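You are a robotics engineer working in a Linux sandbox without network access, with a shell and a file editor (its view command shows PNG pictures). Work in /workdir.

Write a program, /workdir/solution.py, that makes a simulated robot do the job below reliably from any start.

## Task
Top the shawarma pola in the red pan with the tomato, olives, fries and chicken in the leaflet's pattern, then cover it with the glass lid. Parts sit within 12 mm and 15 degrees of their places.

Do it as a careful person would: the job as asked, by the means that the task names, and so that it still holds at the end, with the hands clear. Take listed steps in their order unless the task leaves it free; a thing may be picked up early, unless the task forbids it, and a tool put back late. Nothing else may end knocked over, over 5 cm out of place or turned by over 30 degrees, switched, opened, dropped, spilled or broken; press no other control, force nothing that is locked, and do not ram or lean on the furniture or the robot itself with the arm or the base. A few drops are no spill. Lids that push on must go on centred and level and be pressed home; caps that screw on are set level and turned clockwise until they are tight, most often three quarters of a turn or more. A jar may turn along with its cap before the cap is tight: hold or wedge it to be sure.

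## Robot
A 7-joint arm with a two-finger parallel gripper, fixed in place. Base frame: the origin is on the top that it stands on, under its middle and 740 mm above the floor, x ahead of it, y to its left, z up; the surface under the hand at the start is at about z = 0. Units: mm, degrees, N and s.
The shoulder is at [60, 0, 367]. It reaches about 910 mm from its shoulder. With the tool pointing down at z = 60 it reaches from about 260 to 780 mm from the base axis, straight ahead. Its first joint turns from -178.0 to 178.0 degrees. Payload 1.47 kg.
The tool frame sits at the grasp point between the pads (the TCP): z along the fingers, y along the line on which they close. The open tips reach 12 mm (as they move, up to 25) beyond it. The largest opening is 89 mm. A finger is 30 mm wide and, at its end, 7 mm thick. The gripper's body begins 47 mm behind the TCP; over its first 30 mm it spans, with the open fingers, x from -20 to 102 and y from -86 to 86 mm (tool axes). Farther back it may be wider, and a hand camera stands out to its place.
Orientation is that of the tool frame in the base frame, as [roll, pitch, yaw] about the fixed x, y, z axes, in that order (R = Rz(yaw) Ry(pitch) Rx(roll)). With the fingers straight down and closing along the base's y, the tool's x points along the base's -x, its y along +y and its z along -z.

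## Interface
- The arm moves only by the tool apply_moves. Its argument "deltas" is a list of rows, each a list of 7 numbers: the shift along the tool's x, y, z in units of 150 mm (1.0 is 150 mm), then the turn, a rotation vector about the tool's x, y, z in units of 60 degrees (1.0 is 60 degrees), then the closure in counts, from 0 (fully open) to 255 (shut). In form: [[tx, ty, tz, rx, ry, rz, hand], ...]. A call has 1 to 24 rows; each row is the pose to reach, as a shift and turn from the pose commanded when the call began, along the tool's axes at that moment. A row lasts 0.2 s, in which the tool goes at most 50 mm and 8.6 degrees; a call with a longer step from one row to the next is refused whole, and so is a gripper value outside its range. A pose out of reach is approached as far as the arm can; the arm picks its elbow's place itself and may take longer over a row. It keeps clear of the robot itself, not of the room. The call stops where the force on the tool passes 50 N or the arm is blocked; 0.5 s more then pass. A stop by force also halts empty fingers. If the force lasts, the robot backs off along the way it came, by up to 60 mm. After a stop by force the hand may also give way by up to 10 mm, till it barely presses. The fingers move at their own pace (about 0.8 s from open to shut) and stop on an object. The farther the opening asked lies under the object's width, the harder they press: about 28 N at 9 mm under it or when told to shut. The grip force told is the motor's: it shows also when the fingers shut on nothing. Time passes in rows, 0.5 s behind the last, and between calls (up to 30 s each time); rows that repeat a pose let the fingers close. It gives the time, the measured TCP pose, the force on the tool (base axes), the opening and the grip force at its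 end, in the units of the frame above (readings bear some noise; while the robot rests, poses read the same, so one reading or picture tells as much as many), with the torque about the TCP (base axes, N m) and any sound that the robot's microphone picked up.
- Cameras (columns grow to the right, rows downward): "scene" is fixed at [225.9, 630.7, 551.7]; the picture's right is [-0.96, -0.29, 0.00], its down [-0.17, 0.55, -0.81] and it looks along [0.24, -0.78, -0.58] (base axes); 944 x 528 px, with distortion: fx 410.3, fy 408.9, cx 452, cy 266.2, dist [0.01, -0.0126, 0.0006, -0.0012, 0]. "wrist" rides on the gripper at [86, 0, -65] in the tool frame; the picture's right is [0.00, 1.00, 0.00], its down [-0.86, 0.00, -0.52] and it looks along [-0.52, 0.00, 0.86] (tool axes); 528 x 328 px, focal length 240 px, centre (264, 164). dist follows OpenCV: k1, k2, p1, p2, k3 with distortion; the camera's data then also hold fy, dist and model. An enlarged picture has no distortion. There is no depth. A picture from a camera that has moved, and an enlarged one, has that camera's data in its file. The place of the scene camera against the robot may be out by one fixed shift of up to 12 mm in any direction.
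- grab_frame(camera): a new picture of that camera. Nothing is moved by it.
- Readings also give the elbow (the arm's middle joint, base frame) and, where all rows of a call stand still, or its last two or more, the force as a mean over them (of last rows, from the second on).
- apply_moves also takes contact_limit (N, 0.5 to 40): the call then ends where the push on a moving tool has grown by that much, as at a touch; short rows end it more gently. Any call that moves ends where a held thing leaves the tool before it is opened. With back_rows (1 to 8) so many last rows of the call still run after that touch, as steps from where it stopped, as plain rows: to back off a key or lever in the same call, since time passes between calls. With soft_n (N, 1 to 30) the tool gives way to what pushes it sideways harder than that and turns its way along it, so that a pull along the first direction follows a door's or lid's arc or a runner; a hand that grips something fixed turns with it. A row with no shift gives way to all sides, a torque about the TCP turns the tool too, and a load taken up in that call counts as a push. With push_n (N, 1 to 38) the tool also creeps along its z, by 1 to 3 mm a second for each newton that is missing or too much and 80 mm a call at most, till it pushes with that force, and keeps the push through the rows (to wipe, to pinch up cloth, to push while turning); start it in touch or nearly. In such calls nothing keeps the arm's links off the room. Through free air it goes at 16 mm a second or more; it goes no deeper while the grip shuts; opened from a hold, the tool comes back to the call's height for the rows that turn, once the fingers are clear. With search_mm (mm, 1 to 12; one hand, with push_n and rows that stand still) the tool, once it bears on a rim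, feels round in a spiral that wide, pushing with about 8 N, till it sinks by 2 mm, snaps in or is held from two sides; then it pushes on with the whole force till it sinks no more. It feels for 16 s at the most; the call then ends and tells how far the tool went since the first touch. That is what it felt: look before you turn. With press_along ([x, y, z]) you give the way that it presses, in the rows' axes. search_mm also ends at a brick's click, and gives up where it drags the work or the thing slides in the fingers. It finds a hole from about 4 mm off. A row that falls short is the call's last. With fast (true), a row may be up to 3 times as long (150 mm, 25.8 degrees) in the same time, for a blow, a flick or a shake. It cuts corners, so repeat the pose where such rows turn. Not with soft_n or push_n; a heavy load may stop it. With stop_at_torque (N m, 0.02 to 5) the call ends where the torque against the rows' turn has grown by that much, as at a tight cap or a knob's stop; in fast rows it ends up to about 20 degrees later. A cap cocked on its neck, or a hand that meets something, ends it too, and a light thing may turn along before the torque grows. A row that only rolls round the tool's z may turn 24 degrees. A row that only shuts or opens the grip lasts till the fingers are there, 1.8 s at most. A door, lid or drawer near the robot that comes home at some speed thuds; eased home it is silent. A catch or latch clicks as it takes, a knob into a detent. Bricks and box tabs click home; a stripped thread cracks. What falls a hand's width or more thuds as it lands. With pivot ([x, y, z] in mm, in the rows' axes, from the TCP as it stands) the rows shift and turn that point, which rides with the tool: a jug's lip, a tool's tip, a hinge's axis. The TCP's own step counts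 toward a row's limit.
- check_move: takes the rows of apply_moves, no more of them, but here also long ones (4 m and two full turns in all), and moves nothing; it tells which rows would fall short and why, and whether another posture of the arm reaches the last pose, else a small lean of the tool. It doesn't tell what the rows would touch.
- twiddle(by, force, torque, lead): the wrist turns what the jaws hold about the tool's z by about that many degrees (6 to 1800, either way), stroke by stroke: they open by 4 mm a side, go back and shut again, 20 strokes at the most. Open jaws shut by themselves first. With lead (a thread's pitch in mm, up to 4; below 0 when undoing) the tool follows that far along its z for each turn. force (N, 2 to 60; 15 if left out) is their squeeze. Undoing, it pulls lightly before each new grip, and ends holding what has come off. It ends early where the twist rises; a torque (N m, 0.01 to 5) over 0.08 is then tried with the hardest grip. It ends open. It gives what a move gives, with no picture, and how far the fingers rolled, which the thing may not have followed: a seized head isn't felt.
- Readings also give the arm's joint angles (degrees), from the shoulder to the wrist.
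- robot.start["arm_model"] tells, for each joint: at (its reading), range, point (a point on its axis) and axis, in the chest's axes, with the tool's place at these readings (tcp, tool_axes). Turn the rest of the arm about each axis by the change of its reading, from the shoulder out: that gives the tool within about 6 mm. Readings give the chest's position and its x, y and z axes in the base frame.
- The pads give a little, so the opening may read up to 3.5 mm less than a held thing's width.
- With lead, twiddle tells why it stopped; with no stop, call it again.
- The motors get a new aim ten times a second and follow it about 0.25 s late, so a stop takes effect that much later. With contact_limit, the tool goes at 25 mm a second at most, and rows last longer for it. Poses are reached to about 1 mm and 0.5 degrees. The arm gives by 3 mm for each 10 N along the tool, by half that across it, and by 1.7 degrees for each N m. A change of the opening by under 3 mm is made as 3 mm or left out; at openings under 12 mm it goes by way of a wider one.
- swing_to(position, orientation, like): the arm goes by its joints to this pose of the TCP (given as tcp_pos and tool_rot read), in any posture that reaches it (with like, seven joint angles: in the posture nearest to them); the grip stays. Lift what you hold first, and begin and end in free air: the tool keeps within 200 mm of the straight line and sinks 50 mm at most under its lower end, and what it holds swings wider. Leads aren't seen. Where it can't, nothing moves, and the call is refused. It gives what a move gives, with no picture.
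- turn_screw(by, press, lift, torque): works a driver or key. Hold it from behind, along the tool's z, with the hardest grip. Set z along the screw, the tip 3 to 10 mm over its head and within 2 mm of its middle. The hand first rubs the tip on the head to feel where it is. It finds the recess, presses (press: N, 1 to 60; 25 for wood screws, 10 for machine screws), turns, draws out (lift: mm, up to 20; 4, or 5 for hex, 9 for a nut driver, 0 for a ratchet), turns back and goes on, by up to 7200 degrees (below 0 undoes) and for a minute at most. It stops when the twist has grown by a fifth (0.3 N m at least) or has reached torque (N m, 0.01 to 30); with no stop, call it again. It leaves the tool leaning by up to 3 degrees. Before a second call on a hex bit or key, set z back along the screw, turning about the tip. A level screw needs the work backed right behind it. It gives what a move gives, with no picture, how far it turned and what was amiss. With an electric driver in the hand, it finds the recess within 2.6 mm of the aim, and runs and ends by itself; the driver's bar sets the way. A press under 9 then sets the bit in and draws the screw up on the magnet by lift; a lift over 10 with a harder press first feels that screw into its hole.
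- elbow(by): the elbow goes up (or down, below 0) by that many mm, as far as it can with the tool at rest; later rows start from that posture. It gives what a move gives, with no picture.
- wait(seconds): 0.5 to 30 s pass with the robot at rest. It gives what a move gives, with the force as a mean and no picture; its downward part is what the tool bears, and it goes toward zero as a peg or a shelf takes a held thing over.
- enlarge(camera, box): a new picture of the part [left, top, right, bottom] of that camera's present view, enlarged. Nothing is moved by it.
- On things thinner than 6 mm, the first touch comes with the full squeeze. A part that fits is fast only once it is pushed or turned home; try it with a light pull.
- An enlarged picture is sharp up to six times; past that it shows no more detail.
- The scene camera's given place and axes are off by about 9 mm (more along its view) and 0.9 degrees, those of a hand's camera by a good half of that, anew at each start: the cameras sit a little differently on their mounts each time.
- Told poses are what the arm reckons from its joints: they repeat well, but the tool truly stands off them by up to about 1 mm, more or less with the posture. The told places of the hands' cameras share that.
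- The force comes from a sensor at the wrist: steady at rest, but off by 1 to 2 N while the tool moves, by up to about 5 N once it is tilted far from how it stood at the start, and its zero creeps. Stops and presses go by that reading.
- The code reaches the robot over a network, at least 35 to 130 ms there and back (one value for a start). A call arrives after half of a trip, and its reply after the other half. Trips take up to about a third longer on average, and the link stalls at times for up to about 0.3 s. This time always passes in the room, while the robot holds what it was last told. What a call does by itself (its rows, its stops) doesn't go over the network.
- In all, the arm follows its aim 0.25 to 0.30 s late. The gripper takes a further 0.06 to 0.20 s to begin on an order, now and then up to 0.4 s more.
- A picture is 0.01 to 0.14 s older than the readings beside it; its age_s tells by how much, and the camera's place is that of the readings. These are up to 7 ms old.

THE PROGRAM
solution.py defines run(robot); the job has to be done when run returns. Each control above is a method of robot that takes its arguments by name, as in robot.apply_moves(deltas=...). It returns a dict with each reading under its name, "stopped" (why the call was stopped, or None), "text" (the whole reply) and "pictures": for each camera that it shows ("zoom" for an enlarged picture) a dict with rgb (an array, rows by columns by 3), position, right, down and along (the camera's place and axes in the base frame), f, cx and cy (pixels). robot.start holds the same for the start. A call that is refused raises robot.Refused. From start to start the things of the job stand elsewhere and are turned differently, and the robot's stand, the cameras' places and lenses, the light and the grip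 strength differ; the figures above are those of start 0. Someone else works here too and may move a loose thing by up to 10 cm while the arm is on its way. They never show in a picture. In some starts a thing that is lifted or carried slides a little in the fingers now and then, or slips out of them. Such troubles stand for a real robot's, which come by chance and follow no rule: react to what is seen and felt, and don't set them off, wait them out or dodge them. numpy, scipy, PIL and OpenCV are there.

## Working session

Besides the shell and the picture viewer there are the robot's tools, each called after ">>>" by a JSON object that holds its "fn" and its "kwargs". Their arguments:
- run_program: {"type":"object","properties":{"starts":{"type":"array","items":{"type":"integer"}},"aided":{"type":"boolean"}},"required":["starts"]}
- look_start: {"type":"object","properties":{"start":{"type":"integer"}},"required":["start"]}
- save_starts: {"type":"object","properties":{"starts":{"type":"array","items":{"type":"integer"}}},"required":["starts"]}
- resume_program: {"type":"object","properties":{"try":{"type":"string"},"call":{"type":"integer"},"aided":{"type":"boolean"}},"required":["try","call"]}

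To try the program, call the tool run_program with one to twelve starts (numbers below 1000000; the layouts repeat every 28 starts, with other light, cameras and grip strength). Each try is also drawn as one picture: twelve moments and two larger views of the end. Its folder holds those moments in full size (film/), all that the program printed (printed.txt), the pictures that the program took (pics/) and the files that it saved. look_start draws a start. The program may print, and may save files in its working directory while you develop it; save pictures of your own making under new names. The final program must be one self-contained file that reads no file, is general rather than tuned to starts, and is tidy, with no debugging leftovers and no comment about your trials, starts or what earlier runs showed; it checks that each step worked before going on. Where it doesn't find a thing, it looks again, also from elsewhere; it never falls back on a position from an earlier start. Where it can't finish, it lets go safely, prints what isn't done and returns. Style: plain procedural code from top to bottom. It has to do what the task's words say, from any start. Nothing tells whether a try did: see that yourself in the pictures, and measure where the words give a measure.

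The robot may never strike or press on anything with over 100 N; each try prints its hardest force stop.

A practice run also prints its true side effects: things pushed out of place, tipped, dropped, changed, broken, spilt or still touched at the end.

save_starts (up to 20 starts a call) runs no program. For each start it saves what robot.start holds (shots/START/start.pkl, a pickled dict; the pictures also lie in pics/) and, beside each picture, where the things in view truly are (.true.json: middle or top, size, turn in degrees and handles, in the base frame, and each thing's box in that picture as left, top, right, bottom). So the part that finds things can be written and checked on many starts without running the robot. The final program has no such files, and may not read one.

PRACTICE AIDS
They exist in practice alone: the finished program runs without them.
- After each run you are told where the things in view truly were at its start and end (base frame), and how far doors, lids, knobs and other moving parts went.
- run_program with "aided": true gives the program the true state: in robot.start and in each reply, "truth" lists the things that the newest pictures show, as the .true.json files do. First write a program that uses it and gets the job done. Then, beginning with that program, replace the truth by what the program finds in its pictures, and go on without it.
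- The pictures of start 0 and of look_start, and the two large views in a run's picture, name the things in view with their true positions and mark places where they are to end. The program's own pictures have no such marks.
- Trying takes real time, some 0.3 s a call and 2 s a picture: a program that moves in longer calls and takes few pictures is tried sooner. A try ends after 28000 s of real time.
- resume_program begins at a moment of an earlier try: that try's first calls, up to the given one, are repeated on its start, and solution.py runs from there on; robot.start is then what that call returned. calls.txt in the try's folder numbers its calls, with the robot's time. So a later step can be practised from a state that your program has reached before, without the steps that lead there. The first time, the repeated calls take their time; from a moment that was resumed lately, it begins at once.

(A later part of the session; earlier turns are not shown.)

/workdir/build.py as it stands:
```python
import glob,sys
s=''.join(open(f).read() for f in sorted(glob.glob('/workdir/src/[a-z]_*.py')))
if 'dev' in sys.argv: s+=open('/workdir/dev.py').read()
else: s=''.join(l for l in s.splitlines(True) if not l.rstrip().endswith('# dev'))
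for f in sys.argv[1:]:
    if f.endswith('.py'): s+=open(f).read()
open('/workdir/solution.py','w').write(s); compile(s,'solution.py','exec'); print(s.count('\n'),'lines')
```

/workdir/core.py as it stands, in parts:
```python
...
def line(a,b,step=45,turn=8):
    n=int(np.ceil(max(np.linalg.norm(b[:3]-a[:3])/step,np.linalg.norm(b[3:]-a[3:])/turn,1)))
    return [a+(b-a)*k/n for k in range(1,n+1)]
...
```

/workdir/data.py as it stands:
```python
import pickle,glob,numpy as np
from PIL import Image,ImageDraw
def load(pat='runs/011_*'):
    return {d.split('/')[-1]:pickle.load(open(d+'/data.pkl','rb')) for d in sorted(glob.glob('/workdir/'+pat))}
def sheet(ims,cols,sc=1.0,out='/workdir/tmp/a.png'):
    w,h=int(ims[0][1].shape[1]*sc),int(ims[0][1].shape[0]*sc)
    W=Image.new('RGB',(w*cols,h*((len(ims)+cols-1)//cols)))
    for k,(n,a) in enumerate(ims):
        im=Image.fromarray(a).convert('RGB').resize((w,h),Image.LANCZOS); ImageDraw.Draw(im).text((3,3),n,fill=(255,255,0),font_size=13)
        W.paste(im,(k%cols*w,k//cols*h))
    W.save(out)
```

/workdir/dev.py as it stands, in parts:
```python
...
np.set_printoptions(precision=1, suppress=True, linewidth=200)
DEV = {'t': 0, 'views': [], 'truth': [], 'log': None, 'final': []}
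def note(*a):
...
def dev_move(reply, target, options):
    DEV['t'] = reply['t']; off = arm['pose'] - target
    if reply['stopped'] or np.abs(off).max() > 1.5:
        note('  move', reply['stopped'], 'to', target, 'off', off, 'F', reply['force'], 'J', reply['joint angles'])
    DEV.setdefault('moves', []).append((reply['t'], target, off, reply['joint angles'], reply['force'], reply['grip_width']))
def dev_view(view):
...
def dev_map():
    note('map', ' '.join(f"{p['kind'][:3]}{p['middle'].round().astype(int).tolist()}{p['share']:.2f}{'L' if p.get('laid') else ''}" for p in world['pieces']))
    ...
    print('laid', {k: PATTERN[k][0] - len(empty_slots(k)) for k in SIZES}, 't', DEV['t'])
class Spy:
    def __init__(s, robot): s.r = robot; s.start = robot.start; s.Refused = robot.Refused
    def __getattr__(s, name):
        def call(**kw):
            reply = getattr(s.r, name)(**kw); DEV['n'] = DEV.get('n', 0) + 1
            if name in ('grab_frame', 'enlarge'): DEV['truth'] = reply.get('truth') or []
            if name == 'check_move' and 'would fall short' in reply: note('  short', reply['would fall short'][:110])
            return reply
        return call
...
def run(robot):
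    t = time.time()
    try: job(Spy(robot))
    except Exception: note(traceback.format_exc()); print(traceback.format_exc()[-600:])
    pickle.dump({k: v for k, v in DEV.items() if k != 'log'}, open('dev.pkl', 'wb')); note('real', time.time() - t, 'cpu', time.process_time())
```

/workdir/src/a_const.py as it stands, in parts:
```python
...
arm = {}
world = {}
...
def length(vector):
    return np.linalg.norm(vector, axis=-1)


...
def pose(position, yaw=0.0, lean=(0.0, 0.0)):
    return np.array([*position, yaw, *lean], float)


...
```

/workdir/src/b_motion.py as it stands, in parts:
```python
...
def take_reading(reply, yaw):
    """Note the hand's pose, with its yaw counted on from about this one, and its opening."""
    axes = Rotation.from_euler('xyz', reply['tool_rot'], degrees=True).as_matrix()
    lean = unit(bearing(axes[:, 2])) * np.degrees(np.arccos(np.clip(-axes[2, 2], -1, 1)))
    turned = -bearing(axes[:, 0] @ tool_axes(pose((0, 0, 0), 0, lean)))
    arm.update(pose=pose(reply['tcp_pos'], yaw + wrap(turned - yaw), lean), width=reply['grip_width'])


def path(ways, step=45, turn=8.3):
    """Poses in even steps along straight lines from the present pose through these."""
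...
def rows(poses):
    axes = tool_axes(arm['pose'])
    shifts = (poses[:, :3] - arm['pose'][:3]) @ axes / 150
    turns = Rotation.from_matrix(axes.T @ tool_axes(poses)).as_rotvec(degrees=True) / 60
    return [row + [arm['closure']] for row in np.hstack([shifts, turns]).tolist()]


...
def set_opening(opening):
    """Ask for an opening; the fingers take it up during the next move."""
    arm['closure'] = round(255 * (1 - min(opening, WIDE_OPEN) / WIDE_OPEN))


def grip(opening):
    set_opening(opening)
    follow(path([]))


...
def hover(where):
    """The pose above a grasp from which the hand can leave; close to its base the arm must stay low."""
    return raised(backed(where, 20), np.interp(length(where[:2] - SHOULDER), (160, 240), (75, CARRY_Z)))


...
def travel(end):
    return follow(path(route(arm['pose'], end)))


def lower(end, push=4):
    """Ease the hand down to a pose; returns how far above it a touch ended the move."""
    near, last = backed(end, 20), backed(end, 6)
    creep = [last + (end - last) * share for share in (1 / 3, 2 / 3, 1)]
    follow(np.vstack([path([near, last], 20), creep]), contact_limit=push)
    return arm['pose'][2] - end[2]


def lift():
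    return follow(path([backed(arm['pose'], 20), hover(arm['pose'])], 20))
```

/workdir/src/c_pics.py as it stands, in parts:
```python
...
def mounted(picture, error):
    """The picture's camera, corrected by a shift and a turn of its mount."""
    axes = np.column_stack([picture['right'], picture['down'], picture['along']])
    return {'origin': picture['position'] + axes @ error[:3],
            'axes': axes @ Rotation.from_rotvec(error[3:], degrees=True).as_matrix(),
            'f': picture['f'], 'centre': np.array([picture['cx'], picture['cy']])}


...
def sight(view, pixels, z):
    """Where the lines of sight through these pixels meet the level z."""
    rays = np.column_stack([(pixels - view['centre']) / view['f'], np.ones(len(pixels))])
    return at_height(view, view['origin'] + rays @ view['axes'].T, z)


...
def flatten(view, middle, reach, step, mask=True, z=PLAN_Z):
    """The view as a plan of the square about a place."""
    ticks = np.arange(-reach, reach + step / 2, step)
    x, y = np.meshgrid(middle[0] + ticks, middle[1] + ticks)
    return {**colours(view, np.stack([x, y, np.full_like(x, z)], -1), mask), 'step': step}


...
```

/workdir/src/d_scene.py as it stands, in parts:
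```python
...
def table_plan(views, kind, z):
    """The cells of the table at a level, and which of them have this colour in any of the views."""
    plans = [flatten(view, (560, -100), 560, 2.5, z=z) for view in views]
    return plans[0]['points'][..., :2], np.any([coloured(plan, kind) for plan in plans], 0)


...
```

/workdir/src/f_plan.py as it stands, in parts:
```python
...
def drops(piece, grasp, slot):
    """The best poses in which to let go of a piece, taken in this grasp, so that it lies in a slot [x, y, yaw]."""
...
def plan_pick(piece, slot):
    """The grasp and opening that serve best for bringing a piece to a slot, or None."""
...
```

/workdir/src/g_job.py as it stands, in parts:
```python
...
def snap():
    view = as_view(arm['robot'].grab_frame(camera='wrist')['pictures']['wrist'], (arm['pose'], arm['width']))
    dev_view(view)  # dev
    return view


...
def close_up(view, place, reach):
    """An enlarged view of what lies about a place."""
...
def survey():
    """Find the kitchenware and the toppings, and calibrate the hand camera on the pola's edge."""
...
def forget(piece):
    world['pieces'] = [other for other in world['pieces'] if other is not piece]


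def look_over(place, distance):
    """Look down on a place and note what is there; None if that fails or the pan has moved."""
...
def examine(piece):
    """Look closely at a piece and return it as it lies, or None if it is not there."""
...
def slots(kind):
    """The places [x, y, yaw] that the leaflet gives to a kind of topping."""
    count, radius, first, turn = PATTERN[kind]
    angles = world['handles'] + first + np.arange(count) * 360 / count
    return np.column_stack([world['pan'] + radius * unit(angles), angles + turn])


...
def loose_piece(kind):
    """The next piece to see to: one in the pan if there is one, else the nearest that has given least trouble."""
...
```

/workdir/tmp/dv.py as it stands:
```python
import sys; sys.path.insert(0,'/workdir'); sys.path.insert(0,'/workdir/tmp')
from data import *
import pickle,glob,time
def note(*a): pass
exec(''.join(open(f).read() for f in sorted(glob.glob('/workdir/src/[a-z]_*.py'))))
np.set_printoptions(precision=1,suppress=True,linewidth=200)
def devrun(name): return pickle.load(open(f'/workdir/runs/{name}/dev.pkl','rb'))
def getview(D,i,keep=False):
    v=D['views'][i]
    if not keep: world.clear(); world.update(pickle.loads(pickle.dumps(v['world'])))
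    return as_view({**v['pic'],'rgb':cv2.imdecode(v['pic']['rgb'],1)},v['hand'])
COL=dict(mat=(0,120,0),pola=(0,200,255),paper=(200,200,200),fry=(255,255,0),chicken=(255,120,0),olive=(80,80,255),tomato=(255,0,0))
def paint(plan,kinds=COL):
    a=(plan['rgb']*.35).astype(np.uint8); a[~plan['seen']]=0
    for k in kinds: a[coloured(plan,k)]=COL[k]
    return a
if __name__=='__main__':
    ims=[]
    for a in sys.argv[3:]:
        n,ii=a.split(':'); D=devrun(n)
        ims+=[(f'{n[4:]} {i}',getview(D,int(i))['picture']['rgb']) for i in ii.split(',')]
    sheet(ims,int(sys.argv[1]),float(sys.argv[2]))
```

View /workdir/tmp/a.png

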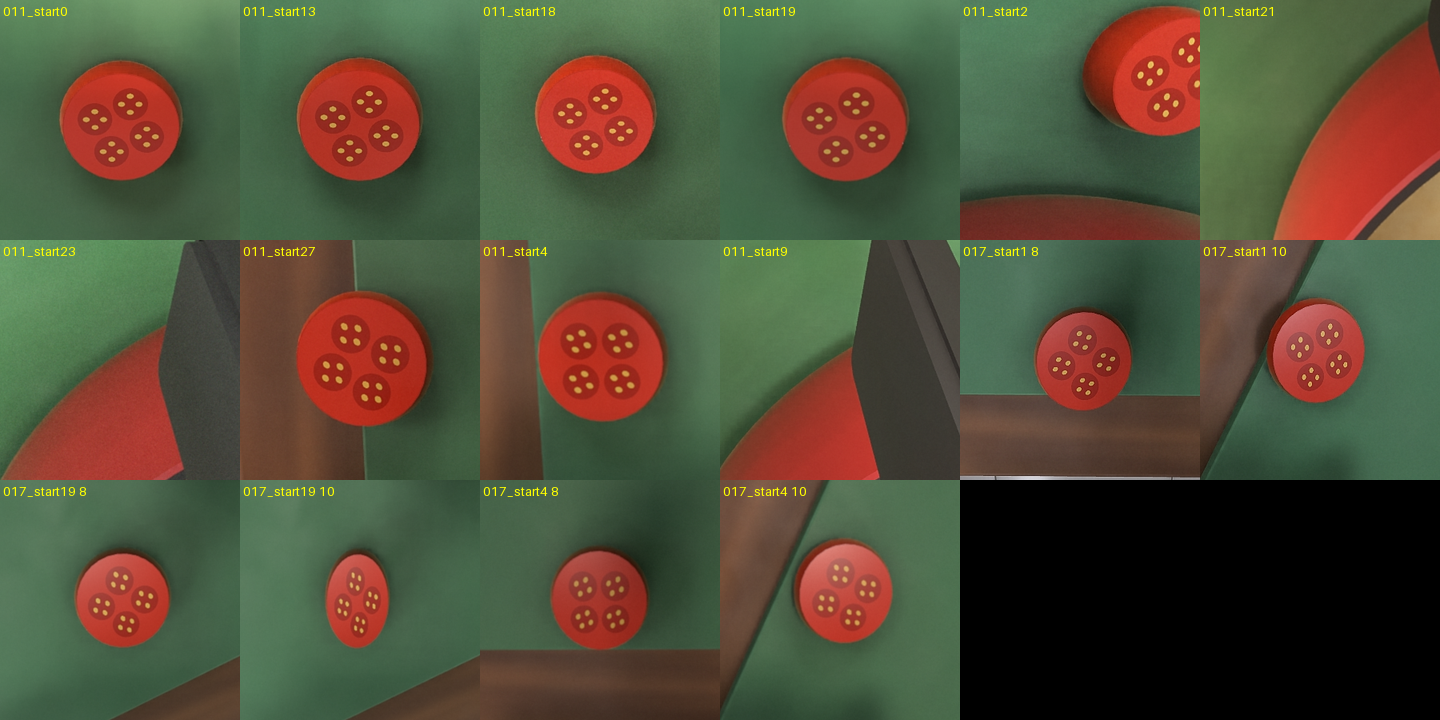

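```bash
cd /workdir/tmp && cat > jj.py <<'E'
from dv import *
import matplotlib; matplotlib.use('Agg'); import matplotlib.pyplot as plt
N=sys.argv[2:]; f,A=plt.subplots(2*len(N),1,figsize=(16,4.6*len(N)),sharex=True)
for k,n in enumerate(N):
    M=[m for m in devrun(n)['moves'] if m[0]<float(sys.argv[1])]; t=[m[0] for m in M]; J=np.array([m[3] for m in M]); P=np.array([m[1] for m in M])
    for j in (0,2,4,5,6): A[2*k].plot(t,J[:,j],'.-',label=f'j{j+1}',lw=.7,ms=2)
    A[2*k].legend(ncol=5); A[2*k].grid(); A[2*k+1].plot(t,P[:,3],'.-',label='yaw',lw=.7,ms=2); A[2*k+1].plot(t,(P[:,0]-500)/2,label='(x-500)/2',lw=.7); A[2*k+1].plot(t,P[:,4],label='leanx',lw=.7); A[2*k+1].legend(ncol=3); A[2*k+1].grid()
    off=np.array([m[2] for m in M]); print(n,np.percentile(np.abs(off),[50,90,99],axis=0).round(2).tolist())
plt.tight_layout(); plt.savefig('a.png',dpi=90)
E
python3 jj.py 420 017_start1 017_start4; grep -B6 -A1 -m3 -E "move (stopped|.*block)" ../runs/017_start19/log.txt | grep move | cut -c1-330 | head -5
```

```text
  77.7 c54   move stopped in row 20: the arm was blocked (forearm on something outside); the commanded pose is now the measured one to [ 230.  -122.7  210.6   90.     0.    15. ] off [ 8.  -2.4  1.3  0.3  0.3 -0.4] F [-0.2, 0.6, 0.2] J [5.3, -53.6, -55.1, 165.1, -31.9, 65.7, -105.7]
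 172.8 c136   move stopped in row 4: the force on the tool changed by as much as was asked; the commanded pose now lies on the row's line, as far along as the tool got to [564.1 -86.9  60.5  -7.2  29.8  -3.8] off [-5.4  1.4  7.6  0.3  0.  -0. ] F [-0.2, 0.8, -0.6] J [-25.5, 36.3, 19.7, 139.3, 20.9, -25.8, -27.0]
 189.9 c149   move stopped in row 4: the force on the tool changed by as much as was asked; the commanded pose now lies on the row's line, as far along as the tool got to [580.3 -99.9  60.4  75.1  10.3  38.6] off [-1.7 -7.6  8.8  0.2 -0.   0.2] F [-0.2, 0.5, 0.4] J [-62.4, 54.0, 41.6, 107.8, 9.2, 39.5, -114.1]Traceback (most recent call last):
  File "/workdir/tmp/jj.py", line 2, in <module>
    import matplotlib; matplotlib.use('Agg'); import matplotlib.pyplot as plt
    ^^^^^^^^^^^^^^^^^
ModuleNotFoundError: No module named 'matplotlib'
```

View /workdir/tmp/a.png

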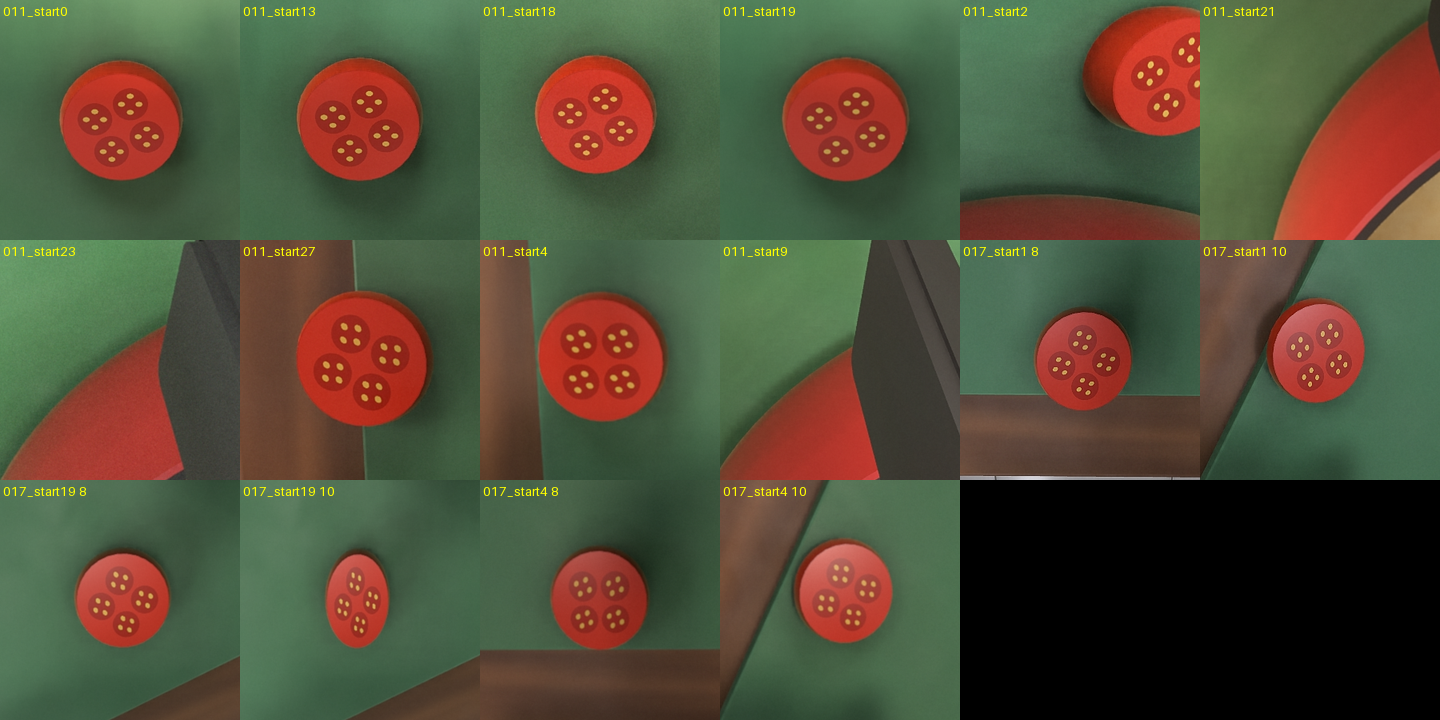

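```bash
cd /workdir/tmp && cat > jj.py <<'E'
from dv import *
N=sys.argv[2:]; T=float(sys.argv[1]); W=Image.new('RGB',(1500,330*len(N)),'white'); d=ImageDraw.Draw(W)
for k,n in enumerate(N):
    M=[m for m in devrun(n)['moves'] if m[0]<T]; t=np.array([m[0] for m in M]); J=np.array([m[3] for m in M]); P=np.array([m[1] for m in M]); y0=330*k+165
    for g in (-180,-90,0,90,180): d.line([(0,y0-g*.85),(1500,y0-g*.85)],fill=(210,210,210))
    for q,(v,c,l) in enumerate(((J[:,0],'red','j1'),(J[:,1],'brown','j2'),(J[:,2],'orange','j3'),(J[:,4],'green','j5'),(J[:,5],'blue','j6'),(J[:,6],'purple','j7'),(P[:,3],'black','yaw'))):
        d.line([(a/T*1500,y0-b*.85) for a,b in zip(t,v)],fill=c); d.text((5+40*q,330*k+2),l,fill=c,font_size=14)
    off=np.array([m[2] for m in M]); print(n,np.percentile(np.abs(off),[50,90],axis=0).round(2).tolist())
    print([(p.round().astype(int).tolist(),j[:3].round().astype(int).tolist()) for p,j in zip(P,J) if j[1]<-33][:7])
W.save('a.png')
E
python3 jj.py 420 017_start1 017_start4 017_start19
```

```text
017_start1 [[0.3, 0.37, 0.3, 0.1, 0.1, 0.09], [0.86, 0.96, 1.0, 0.3, 0.28, 0.3]]
[([340, -90, 300, 0, 0, 0], [-24, -34, 5]), ([279, 22, 201, -120, -7, -13], [-6, -34, 24]), ([276, -174, 224, 0, 0, 0], [-68, -35, 31]), ([276, 86, 224, 0, 0, 0], [-2, -48, 27]), ([200, -122, 211, 90, 0, 15], [-22, -48, -34]), ([554, -288, 121, 90, 0, 15], [113, -50, -139]), ([744, 42, 136, 90, 0, 0], [162, -64, -140])]
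017_start4 [[0.32, 0.4, 0.44, 0.1, 0.1, 0.1], [0.97, 1.12, 1.2, 0.3, 0.3, 0.3]]
[([340, -90, 300, 0, 0, 0], [-9, -35, -8]), ([279, 72, 224, 30, 0, 0], [-6, -48, 27]), ([200, -123, 211, 90, 0, 15], [-29, -45, -26])]
017_start19 [[0.29, 0.34, 0.29, 0.1, 0.1, 0.1], [0.96, 1.01, 1.21, 0.3, 0.28, 0.32]]
[([340, -90, 300, 0, 0, 0], [23, -42, -36]), ([279, 23, 201, -120, -7, -13], [46, -36, -33]), ([279, -163, 224, -30, 0, 0], [-10, -35, -28]), ([279, 97, 224, -30, 0, 0], [19, -41, 5]), ([230, -123, 211, 90, 0, 15], [5, -54, -55]), ([552, -293, 211, 90, 0, 15], [106, -46, -127]), ([742, 60, 224, 90, 0, 0], [163, -58, -136])]
```

View /workdir/tmp/a.png

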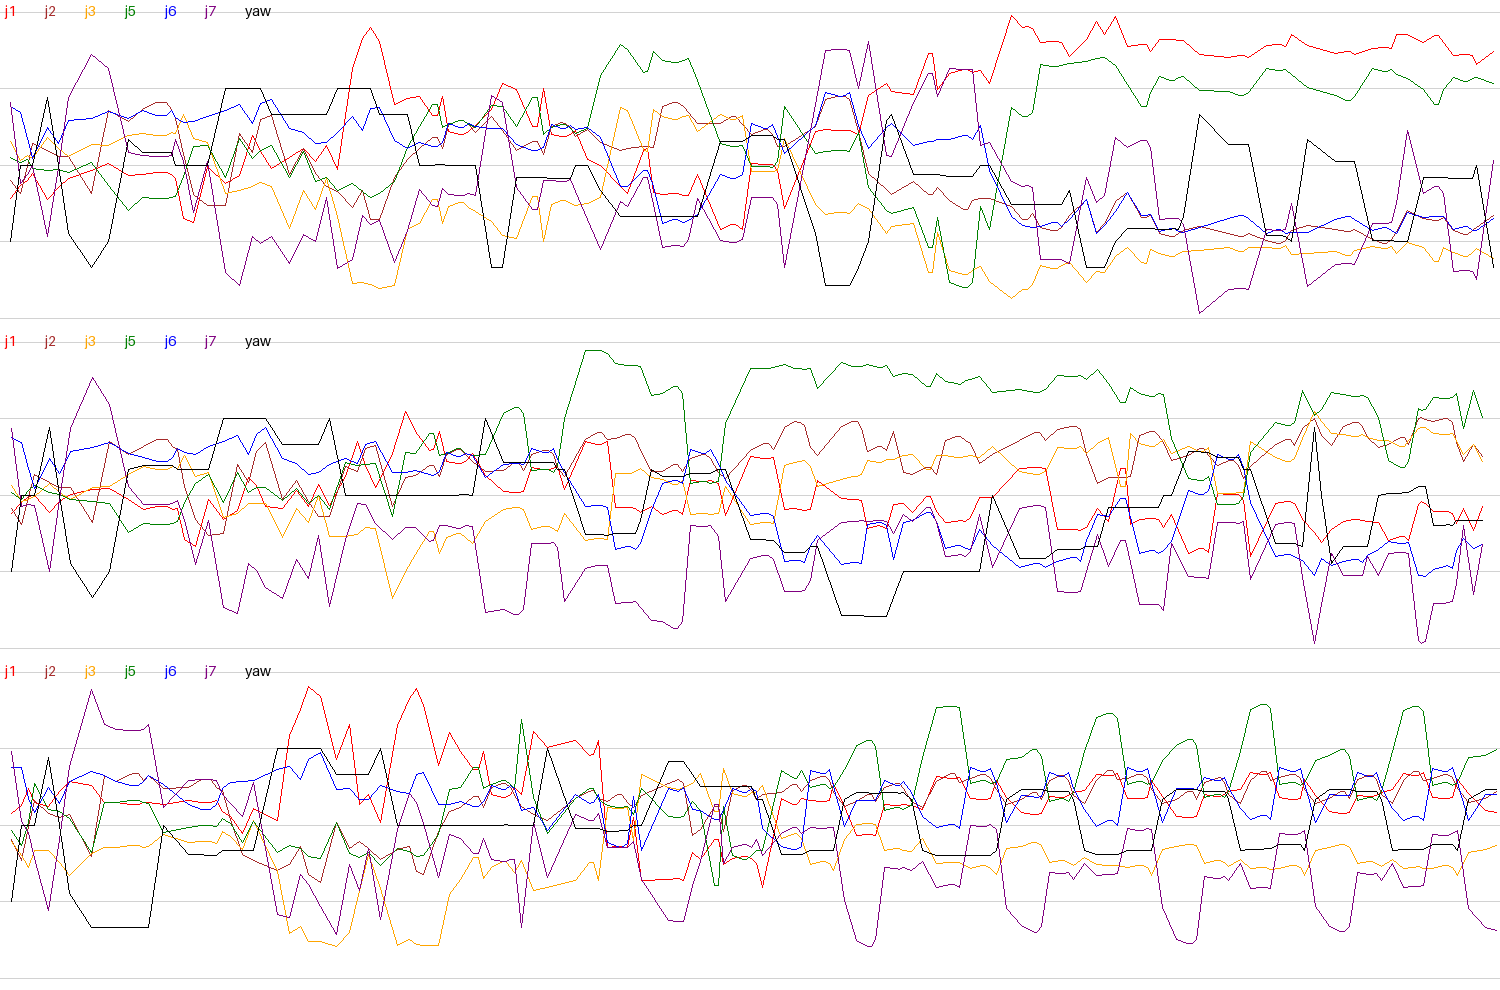

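```bash
cd /workdir/tmp && cat > eb.py <<'E'
from dv import *
import json
def elbow(J): return np.array([60,0,367])+Rotation.from_euler('ZYZ',J[:,:3],degrees=True).apply([52.5,0,293])
print(elbow(np.array([[70.3,-44.4,-41.9],[5.3,-53.6,-55.1]])))
for n in ('017_start1','017_start4','017_start19'):
    M=devrun(n)['moves']; E=elbow(np.array([m[3] for m in M])); print(n,E.min(0),E.max(0), 'near pole',[e.round().tolist() for e in E[np.argsort(length(E[:,:2]-[-20,200]))[:2]]])
for s in (0,1,2,7,13,19):
    p=pickle.load(open(f'/workdir/shots/{s}/start.pkl','rb')); print(s,p['tcp_pos'],p['joint angles'],p['elbow'],np.array(p['pictures']['scene']['position']))
p=pickle.load(open('/workdir/shots/0/start.pkl','rb'))['pictures']['scene']; v=mounted(p,np.zeros(6))
print(sight(v,np.array([[795.,390],[838,438],[747,245],[860,455],[733,210]]),0))
E
python3 eb.py; cd ..; python3 - <<'E'
p='dev.py'; s=open(p).read()
s=s.replace("reply['force'], reply['grip_width']))","reply['force'], reply['grip_width'], reply['elbow']))")
s=s.replace("""            reply = getattr""","""            if DEV['t'] > DEV['budget'] or time.time() - DEV['t0'] > DEV['real']: raise Budget()
            reply = getattr""")
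s=s.replace("class Spy:","class Budget(Exception): pass\nclass Spy:").replace("'final': []}","'final': [], 'budget': 750, 'real': 3600, 't0': time.time()}")
s=s.replace("    except Exception: note(","    except Budget: print('OUT OF BUDGET'); dev_map()\n    except Exception: note(")
s=s.replace("note('  move', reply['stopped'],","note('  move', (reply['stopped'] or '')[:60],").replace("np.abs(off).max() > 1.5","np.abs(off).max() > 2.5")
open(p,'w').write(s)
E
cat > tmp/x1.py <<'E'
def job(robot):
    joints = robot.start['joint angles']; arm.update(robot=robot, closure=0)
    take_reading(robot.start, joints[0] + joints[2] - joints[6] - joints[4] * np.cos(np.radians(joints[5])))
    world.update({'camera error': np.zeros(6), 'white': np.zeros(3, np.float32), 'leaflet': None, 'lid': None, 'pieces': [], 'missed': []})
    def J(tag, r=None):
        if r is None: m = DEV['moves'][-1]; note(tag, np.array(m[3]).round(), np.array(m[6]).round())
        else: take_reading(r, arm['pose'][3]); DEV['t'] = r['t']; note(tag, np.array(r['joint angles']).round(), np.array(r['elbow']).round(), arm['pose'], r['stopped'])
    survey(); J('survey')
    piece = examine(loose_piece('tomato')); grasp, opening = plan_pick(piece, slots('tomato')[0])
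    set_opening(opening); travel(hover(grasp)); lower(grasp)
    x = robot.start['truth']; x = x['things'] if isinstance(x, dict) else x
    squeeze = {904: 32.5, 873: 31, 907: 29.5, 895: 28, 846: 26}[int(x[1]['centre'][0])]
    for w in (squeeze + 6, squeeze + 3, squeeze):
        set_opening(w); r = robot.apply_moves(deltas=rows(path([]))); note('asked', w, 'reads', r['grip_width'], r['finger_force']); print('asked', w, 'reads', r['grip_width'], r['finger_force'])
    forget(piece); lift(); snap(); r = robot.wait(seconds=0.5); print('lifted', r['grip_width'], r['finger_force'])
    drop = drops(piece, grasp, slots('tomato')[0])[0][1]; travel(hover(drop)); snap(); print('short', lower(drop), arm['width']); grip(42); lift()
    v = look_over(world['pan'], 165); close_up(v, np.append(world['pan'], 35), 50); J('placed')
    for ways in ([pose((230, 70, 110), 90, (-10, 0)), pose((600, -45, 108), -120)], [pose((330, 130, 110), 60, (20, 35)), pose((553, -45, 108), -30, (-15, 0))], [pose((230, -300, 110), 0), pose((553, -45, 108), 150)]):
        J('elbow', robot.elbow(by=300))
        for w in ways: travel(w); J(' at')
        J('elbow', robot.elbow(by=300))
        travel(pose((450, -45, 200))); J(' home')
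        try: J('swing', robot.swing_to(position=[450, -45, 200], orientation=[180, 0, 0], like=[0, 0, 0, 140, 0, 40, 0]))
        except robot.Refused as e: note('refused', e)
E
python3 build.py dev tmp/x1.py
```

```text
[[  33.3 -178.5  603.7]
 [-153.1  -63.   565. ]]
017_start1 [-125.1 -289.5  345.9] [357.7 215.5 661.3] near pole [[36.0, 130.0, 634.0], [94.0, 198.0, 587.0]]
017_start4 [-123.6 -267.8  330.6] [357.6 229.8 664.2] near pole [[79.0, 162.0, 616.0], [28.0, 98.0, 646.0]]
017_start19 [-171.4 -296.2  321.6] [356.  263.7 663.5] near pole [[16.0, 177.0, 602.0], [2.0, 237.0, 537.0]]
0 [360.3, 95.4, 343.4] [70.3, -44.4, -41.9, 141.3, -28.6, 76.5, -135.1] [33.2, -178.0, 604.0] [225.9 630.7 551.7]
1 [432.8, -165.2, 335.4] [-59.8, -14.6, 33.3, 128.2, 8.8, 64.3, 148.7] [69.0, 42.0, 662.0] [409.2 490.6 706. ]
2 [305.7, -191.7, 327.5] [-54.3, -32.6, 14.2, 145.6, 8.3, 66.4, 134.4] [3.1, 101.2, 641.1] [ 55.4 635.4 707.7]
7 [459.0, -55.9, 288.6] [-95.9, -52.5, 72.1, 130.2, 50.5, 78.2, 131.9] [132.9, 216.1, 558.1] [218.  634.2 708. ]
13 [339.7, -233.0, 323.7] [-49.6, -20.5, 8.9, 137.7, 3.6, 62.5, 137.2] [31.1, 46.1, 659.9] [235.1 637.  551.3]
19 [486.4, -159.5, 256.2] [3.3, 2.4, -24.0, 126.7, 1.3, 51.1, 158.6] [120.9, -18.3, 658.1] [237.7 496.3 710.1]
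[[-182.6   57.6    0. ]
 [-212.2  137.4    0. ]
 [-225.  -415.3    0. ]
 [-230.4  159.     0. ]
 [-236.4 -614.6    0. ]]
1271 lines
```

>>> {"fn": "run_program", "kwargs": {"starts": [9,10,12,14,16], "aided": true}}

```text
start 9: the program ran to its end; ended at 105 s after 62 calls; force stops 0; side effects: none; picture: runs/018_start9/film.png
truly, at the start (base frame, mm): red nonstick pan middle [553.0, -45.0, 38.0], turned -180.0 degrees; glass lid middle [904.0, -77.0, 40.0], turned -94.0 degrees; french fry middle [192.0, -294.0, 6.0], turned -27.0 degrees; chicken piece middle [344.0, -61.0, 18.0], turned 175.0 degrees; olive ring middle [395.0, 34.0, 15.0], turned 68.0 degrees; french fry middle [223.0, -180.0, 16.0], turned -175.0 degrees; chicken piece middle [273.0, -43.0, 18.0], turned 165.0 degrees; olive ring middle [281.0, 139.0, 9.0], turned 177.0 degrees; french fry middle [337.0, -145.0, 16.0], turned 166.0 degrees; chicken piece middle [198.0, -43.0, 18.0], turned 176.0 degrees; olive ring middle [336.0, -13.0, 15.0], turned 177.0 degrees; french fry middle [223.0, -138.0, 16.0], turned -177.0 degrees; chicken piece middle [391.0, 138.0, 12.0], turned -174.0 degrees; olive ring middle [250.0, 50.0, 15.0], turned -112.0 degrees; french fry middle [328.0, -96.0, 16.0], turned -176.0 degrees; chicken piece middle [292.0, 5.0, 18.0], turned 99.0 degrees
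truly, at the end (base frame, mm): red nonstick pan middle [553.0, -45.0, 38.0], turned 180.0 degrees; glass lid middle [904.0, -77.0, 40.0], turned -94.0 degrees; french fry middle [192.0, -294.0, 6.0], turned -27.0 degrees; chicken piece middle [344.0, -61.0, 18.0], turned 175.0 degrees; olive ring middle [395.0, 34.0, 15.0], turned 68.0 degrees; french fry middle [223.0, -180.0, 16.0], turned -175.0 degrees; chicken piece middle [273.0, -43.0, 18.0], turned 165.0 degrees; olive ring middle [281.0, 139.0, 9.0], turned 177.0 degrees; french fry middle [337.0, -145.0, 16.0], turned 166.0 degrees; chicken piece middle [198.0, -43.0, 18.0], turned 176.0 degrees; olive ring middle [336.0, -13.0, 15.0], turned 177.0 degrees; french fry middle [223.0, -138.0, 16.0], turned -177.0 degrees; chicken piece middle [391.0, 138.0, 12.0], turned -174.0 degrees; olive ring middle [250.0, 50.0, 15.0], turned -113.0 degrees; french fry middle [328.0, -96.0, 16.0], turned -176.0 degrees; chicken piece middle [292.0, 5.0, 18.0], turned 99.0 degrees
asked 38.5 reads 38.0 0.1
asked 35.5 reads 35.1 0.1
asked 32.5 reads 31.9 2.7
lifted 31.5 2.0
short 0.08255444978630067 31.5

start 10: the program ran to its end; ended at 105 s after 59 calls; force stops 0; side effects: none; picture: runs/018_start10/film.png
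truly, at the start (base frame, mm): red nonstick pan middle [553.0, -45.0, 38.0], turned -180.0 degrees; glass lid middle [873.0, 27.0, 40.0], turned 79.0 degrees; french fry middle [306.0, -199.0, 16.0], turned -112.0 degrees; chicken piece middle [373.0, 122.0, 18.0], turned -75.0 degrees; olive ring middle [341.0, 30.0, 15.0], turned -117.0 degrees; french fry middle [223.0, -180.0, 16.0], turned -175.0 degrees; chicken piece middle [273.0, -43.0, 18.0], turned 165.0 degrees; olive ring middle [328.0, 112.0, 15.0], turned -162.0 degrees; french fry middle [328.0, -138.0, 16.0], turned -179.0 degrees; chicken piece middle [220.0, -46.0, 18.0], turned 39.0 degrees; olive ring middle [316.0, -9.0, 15.0], turned -162.0 degrees; french fry middle [223.0, -138.0, 16.0], turned -177.0 degrees; chicken piece middle [396.0, 4.0, 18.0], turned -120.0 degrees; olive ring middle [266.0, 51.0, 15.0], turned 140.0 degrees; french fry middle [328.0, -96.0, 16.0], turned -176.0 degrees; chicken piece middle [273.0, 11.0, 18.0], turned -178.0 degrees
truly, at the end (base frame, mm): red nonstick pan middle [553.0, -45.0, 38.0], turned 180.0 degrees; glass lid middle [873.0, 27.0, 40.0], turned 79.0 degrees; french fry middle [306.0, -199.0, 16.0], turned -112.0 degrees; chicken piece middle [373.0, 122.0, 18.0], turned -75.0 degrees; olive ring middle [341.0, 30.0, 15.0], turned -117.0 degrees; french fry middle [223.0, -180.0, 16.0], turned -175.0 degrees; chicken piece middle [273.0, -43.0, 18.0], turned 165.0 degrees; olive ring middle [328.0, 112.0, 15.0], turned -162.0 degrees; french fry middle [328.0, -138.0, 16.0], turned -179.0 degrees; chicken piece middle [220.0, -46.0, 18.0], turned 39.0 degrees; olive ring middle [316.0, -9.0, 15.0], turned -162.0 degrees; french fry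 middle [223.0, -138.0, 16.0], turned -177.0 degrees; chicken piece middle [396.0, 4.0, 18.0], turned -120.0 degrees; olive ring middle [266.0, 51.0, 15.0], turned 140.0 degrees; french fry middle [328.0, -96.0, 16.0], turned -176.0 degrees; chicken piece middle [273.0, 11.0, 18.0], turned -178.0 degrees
asked 37 reads 37.2 0.1
asked 34 reads 33.1 0.1
asked 31 reads 32.0 2.3
lifted 32.0 1.9
short 0.48255444978632056 32.0

start 12: the program ran to its end; ended at 98 s after 59 calls; force stops 0; side effects: none; picture: runs/018_start12/film.png
truly, at the start (base frame, mm): red nonstick pan middle [553.0, -45.0, 38.0], turned -180.0 degrees; glass lid middle [907.0, -60.0, 40.0], turned 30.0 degrees; french fry middle [391.0, -117.0, 16.0], turned 111.0 degrees; chicken piece middle [348.0, -43.0, 18.0], turned -180.0 degrees; olive ring middle [402.0, 102.0, 15.0], turned -13.0 degrees; french fry middle [223.0, -180.0, 16.0], turned -175.0 degrees; chicken piece middle [273.0, -43.0, 18.0], turned 165.0 degrees; olive ring middle [392.0, -44.0, 15.0], turned -118.0 degrees; french fry middle [328.0, -138.0, 16.0], turned -179.0 degrees; chicken piece middle [198.0, -43.0, 18.0], turned 176.0 degrees; olive ring middle [301.0, 84.0, 15.0], turned 82.0 degrees; french fry middle [223.0, -138.0, 16.0], turned -177.0 degrees; chicken piece middle [338.0, 39.0, 18.0], turned -105.0 degrees; olive ring middle [250.0, 66.0, 15.0], turned -18.0 degrees; french fry middle [328.0, -96.0, 16.0], turned -176.0 degrees; chicken piece middle [273.0, 11.0, 18.0], turned -178.0 degrees
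truly, at the end (base frame, mm): red nonstick pan middle [553.0, -45.0, 38.0], turned -180.0 degrees; glass lid middle [907.0, -60.0, 40.0], turned 30.0 degrees; french fry middle [391.0, -117.0, 16.0], turned 111.0 degrees; chicken piece middle [348.0, -43.0, 18.0], turned -180.0 degrees; olive ring middle [402.0, 102.0, 15.0], turned -13.0 degrees; french fry middle [223.0, -180.0, 16.0], turned -175.0 degrees; chicken piece middle [273.0, -43.0, 18.0], turned 165.0 degrees; olive ring middle [392.0, -44.0, 15.0], turned -118.0 degrees; french fry middle [328.0, -138.0, 16.0], turned -179.0 degrees; chicken piece middle [198.0, -43.0, 18.0], turned 176.0 degrees; olive ring middle [301.0, 84.0, 15.0], turned 82.0 degrees; french fry middle [223.0, -138.0, 16.0], turned -177.0 degrees; chicken piece middle [338.0, 39.0, 18.0], turned -105.0 degrees; olive ring middle [250.0, 66.0, 15.0], turned -18.0 degrees; french fry middle [328.0, -96.0, 16.0], turned -176.0 degrees; chicken piece middle [273.0, 11.0, 18.0], turned -178.0 degrees
asked 35.5 reads 36.0 0.2
asked 32.5 reads 32.9 1.1
asked 29.5 reads 30.8 3.3
lifted 30.8 3.8
short -0.01744555021367944 30.8

start 14: the program ran to its end; ended at 103 s after 59 calls; force stops 0; side effects: top tomato broken; picture: runs/018_start14/film.png
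truly, at the start (base frame, mm): red nonstick pan middle [553.0, -45.0, 38.0], turned -180.0 degrees; glass lid middle [895.0, 18.0, 40.0], turned 148.0 degrees; french fry middle [288.0, -367.0, 6.0], turned 42.0 degrees; chicken piece middle [365.0, -46.0, 18.0], turned 178.0 degrees; olive ring middle [395.0, 18.0, 15.0], turned 100.0 degrees; french fry middle [223.0, -180.0, 16.0], turned -175.0 degrees; chicken piece middle [273.0, -43.0, 18.0], turned 165.0 degrees; olive ring middle [379.0, 70.0, 15.0], turned -44.0 degrees; french fry middle [309.0, -156.0, 16.0], turned 53.0 degrees; chicken piece middle [198.0, -43.0, 18.0], turned 176.0 degrees; olive ring middle [313.0, 70.0, 15.0], turned 0.0 degrees; french fry middle [223.0, -138.0, 16.0], turned -177.0 degrees; chicken piece middle [348.0, 11.0, 18.0], turned 168.0 degrees; olive ring middle [265.0, 107.0, 15.0], turned -36.0 degrees; french fry middle [328.0, -96.0, 16.0], turned -176.0 degrees; chicken piece middle [273.0, 11.0, 18.0], turned -178.0 degrees
truly, at the end (base frame, mm): red nonstick pan middle [553.0, -45.0, 38.0], turned 180.0 degrees; glass lid middle [895.0, 18.0, 40.0], turned 148.0 degrees; french fry middle [288.0, -367.0, 6.0], turned 42.0 degrees; chicken piece middle [365.0, -46.0, 18.0], turned 178.0 degrees; olive ring middle [395.0, 18.0, 15.0], turned 100.0 degrees; french fry middle [223.0, -180.0, 16.0], turned -175.0 degrees; chicken piece middle [273.0, -43.0, 18.0], turned 165.0 degrees; olive ring middle [379.0, 70.0, 15.0], turned -45.0 degrees; french fry middle [309.0, -156.0, 16.0], turned 53.0 degrees; chicken piece middle [198.0, -43.0, 18.0], turned 176.0 degrees; olive ring middle [313.0, 70.0, 15.0], turned 0.0 degrees; french fry middle [223.0, -138.0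, 16.0], turned -177.0 degrees; chicken piece middle [348.0, 11.0, 18.0], turned 168.0 degrees; olive ring middle [265.0, 107.0, 15.0], turned -36.0 degrees; french fry middle [328.0, -96.0, 16.0], turned -176.0 degrees; chicken piece middle [273.0, 11.0, 18.0], turned -178.0 degrees
asked 34 reads 34.0 0.0
asked 31 reads 32.0 2.0
asked 28 reads 25.6 18.2
lifted 27.6 0.0
short 0.08255444978632198 27.6

start 16: the program ran to its end; ended at 101 s after 59 calls; force stops 0; side effects: none; picture: runs/018_start16/film.png
truly, at the start (base frame, mm): red nonstick pan middle [556.0, -38.0, 38.0], turned 180.0 degrees; glass lid middle [846.0, -60.0, 40.0], turned 180.0 degrees; french fry middle [219.0, -254.0, 6.0], turned 163.0 degrees; chicken piece middle [351.0, -34.0, 18.0], turned -180.0 degrees; olive ring middle [416.0, 78.0, 15.0], turned 0.0 degrees; french fry middle [225.0, -171.0, 16.0], turned -176.0 degrees; chicken piece middle [299.0, 64.0, 18.0], turned -90.0 degrees; olive ring middle [404.0, -27.0, 15.0], turned -15.0 degrees; french fry middle [330.0, -129.0, 16.0], turned -179.0 degrees; chicken piece middle [201.0, -34.0, 18.0], turned 175.0 degrees; olive ring middle [330.0, 109.0, 15.0], turned -112.0 degrees; french fry middle [225.0, -129.0, 16.0], turned -177.0 degrees; chicken piece middle [351.0, 20.0, 18.0], turned 168.0 degrees; olive ring middle [266.0, 91.0, 15.0], turned 0.0 degrees; french fry middle [330.0, -87.0, 16.0], turned -177.0 degrees; chicken piece middle [276.0, 20.0, 18.0], turned -179.0 degrees
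truly, at the end (base frame, mm): red nonstick pan middle [556.0, -38.0, 38.0], turned 180.0 degrees; glass lid middle [846.0, -60.0, 40.0], turned 180.0 degrees; french fry middle [219.0, -254.0, 6.0], turned 163.0 degrees; chicken piece middle [351.0, -34.0, 18.0], turned -180.0 degrees; olive ring middle [416.0, 78.0, 15.0], turned 0.0 degrees; french fry middle [225.0, -171.0, 16.0], turned -176.0 degrees; chicken piece middle [299.0, 64.0, 18.0], turned -90.0 degrees; olive ring middle [404.0, -27.0, 15.0], turned -15.0 degrees; french fry middle [330.0, -129.0, 16.0], turned -179.0 degrees; chicken piece middle [201.0, -34.0, 18.0], turned 175.0 degrees; olive ring middle [330.0, 109.0, 15.0], turned -112.0 degrees; french fry middle [225.0, -129.0, 16.0], turned -177.0 degrees; chicken piece middle [351.0, 20.0, 18.0], turned 168.0 degrees; olive ring middle [266.0, 91.0, 15.0], turned 0.0 degrees; french fry middle [330.0, -87.0, 16.0], turned -177.0 degrees; chicken piece middle [276.0, 20.0, 18.0], turned -179.0 degrees
asked 32 reads 32.8 1.5
asked 29 reads 30.8 3.7
asked 26 reads 28.3 6.8
lifted 28.0 6.2
short -0.01744555021367944 28.0
```

```bash
cd /workdir; grep -E "survey \[|placed|elbow| at | home|swing|refused|move" runs/018_start9/log.txt | cut -c1-170; grep -hE "elbow|swing|refused" runs/018_start14/log.txt | cut -c1-170; grep -h "survey {" -A1 runs/018_*/log.txt | grep -o -E "leaflet.*|^ *\[.*\]\]\)" | cut -c1-60 | paste - -
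```

```text
  25.8 c16 survey [  4. -32.  13. 167.  -5.  55. 137.] [-55.   4. 642.]
  57.5 c42 placed [-48.  21.  40. 133. -26.  33.  12.] [181. -81. 627.]
  59.0 c43 elbow [-37.  18.  30. 134. -18.  32.   7.] [183. -60. 631.] [502.8 -45.6 132.1   0.2   0.   -0.2] None
  63.0 c44  at [ -5. -19.  33. 177.  29.  32. -90.] [  8.  33. 658.]
  70.0 c46  at [ -3.  33.  -1. 111.   1.  36. 114.] [261. -13. 586.]
  70.9 c47 elbow [ -4.  32.  -1. 112.   1.  36. 114.] [261. -13. 586.] [ 599.7  -45.2  108.5 -120.    -0.1    0. ] None
  74.6 c48  home [-20.  -3.  14. 143.   2.  39.  -8.] [ 99.  -1. 662.]
  75.8 c49 swing [ -2.  -2.  -4. 143.   0.  39.  -7.] [ 99.  -6. 662.] [450.2 -44.9 199.2  -0.1   0.1   0.3] None
  76.7 c50 elbow [ -2.  -3.  -4. 143.   0.  39.  -7.] [ 99.  -6. 662.] [450.1 -44.7 199.3   0.    0.1   0.3] None
  80.1 c51  at [  22.   -0.   -7.  167.  120.   32. -162.] [108.  12. 661.]
  84.5 c52  at [ 26.  40. -35. 106.  25.  58.   9.] [272.  72. 563.]
  85.8 c53 elbow [  7.  35. -14. 107.   8.  55.  20.] [269.  15. 579.] [552.4 -45.3 108.1 -30.  -14.9   0. ] None
  88.4 c54  home [  6.  -3. -13. 143.  -1.  40.  -6.] [ 99.  -8. 662.]
  90.1 c55 swing [  6.  -3. -13. 143.  -1.  40.  -6.] [ 98.  -8. 662.] [449.9 -44.8 200.3   0.    0.   -0.1] None
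  91.0 c56 elbow [  6.  -3. -13. 143.  -1.  40.  -6.] [ 98.  -8. 662.] [450.  -44.9 200.4   0.    0.   -0.1] None
  93.5 c57  at [-23.   7. -35. 155.  13.  20. -70.] [121. -59. 652.]
  98.9 c59  at [ -11.   26.    5.  123.   -4.   32. -152.] [233. -28. 607.]
  99.8 c60 elbow [ -11.   26.    6.  123.   -4.   32. -152.] [233. -28. 608.] [552.8 -45.2 108.4 149.7  -0.    0.1] None
 104.3 c61  home [  4.  -3. -11. 143.  -1.  39.  -6.] [ 98.  -7. 662.]
 105.3 c62 swing [  4.  -3. -11. 143.  -1.  39.  -6.] [ 98.  -7. 662.] [450.  -45.2 200.2   0.1   0.1  -0.2] None
  53.1 c39 elbow [ 18.  28. -19. 117.  14.  38. 110.] [236.  40. 603.] [ 578.4   -1.5  131.5 -120.    -0.2    0. ] None
  68.5 c44 elbow [  2.  33.  -7. 111.   7.  36. 110.] [263.   1. 585.] [ 600.4  -44.   107.9 -119.8    0.     0.2] None
  73.5 c46 swing [-12.  -2.   6. 143.   1.  39.  -7.] [100.  -3. 662.] [450.6 -45.  199.4   0.2   0.1   0.2] None
  74.4 c47 elbow [-12.  -2.   6. 143.   1.  39.  -7.] [100.  -3. 662.] [450.5 -45.1 199.4   0.2   0.1   0.2] None
  83.2 c50 elbow [ 13.  36. -19. 106.  12.  56.  17.] [272.  30. 574.] [554.  -44.3 106.5 -30.  -15.1   0.2] None
  86.5 c52 swing [ -4.  -3.  -3. 143.   0.  39.  -7.] [ 99.  -5. 662.] [450.1 -45.4 200.1   0.    0.1   0.1] None
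  87.4 c53 elbow [ -4.  -3.  -3. 143.   0.  39.  -7.] [ 99.  -5. 662.] [450.1 -45.3 200.1   0.    0.1   0.1] None
  96.9 c57 elbow [ -13.   26.    8.  123.   -7.   31. -150.] [233. -32. 607.] [552.6 -45.  107.7 149.7   0.2  -0.1] None
 102.6 c59 swing [  2.  -3.  -8. 143.  -0.  39.  -6.] [ 98.  -7. 662.] [449.5 -45.4 199.9   0.    0.1   0.1] None
leaflet': array([[ 376.2, -248.9],	       [ 805.3, -282.7]])
leaflet': array([[ 533.1, -279.7],	       [ 689.8, -283.8]])
leaflet': array([[ 525.5, -272.7],	       [ 777.1, -274.9]])
leaflet': array([[ 303.3, -314.6],	       [ 722.9, -229.2]])
leaflet': array([[ 565.2, -271.6],	       [ 707.4, -236.1]])
```

```bash
cd /workdir/tmp && cat > lf.py <<'E'
from dv import *
ims=[]
for n in ('018_start10','018_start12','018_start16','017_start1'):
    D=devrun(n); getview(D,6); V=[getview(D,i,True) for i in range(3)]
    cells,paper=table_plan(V,'paper',0); a=np.max([flatten(v,(560,-100),560,2.5,z=0)['rgb']*.6 for v in V],0).astype(np.uint8); a[paper]=(255,0,255)
    ims.append((n,a[::-1][200:])); print(world['leaflet'].ravel(),world['white'])
sheet(ims,2,1.5)
E
python3 lf.py
```

```text
[ 376.2 -248.9  805.3 -282.7] [4.7 4.7 4.7]
[ 533.1 -279.7  689.8 -283.8] [4.6 4.6 4.6]
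[ 303.3 -314.6  722.9 -229.2] [4.7 4.7 4.7]
[ 543.1 -296.5  737.4 -303.3] [4.7 4.7 4.7]
```

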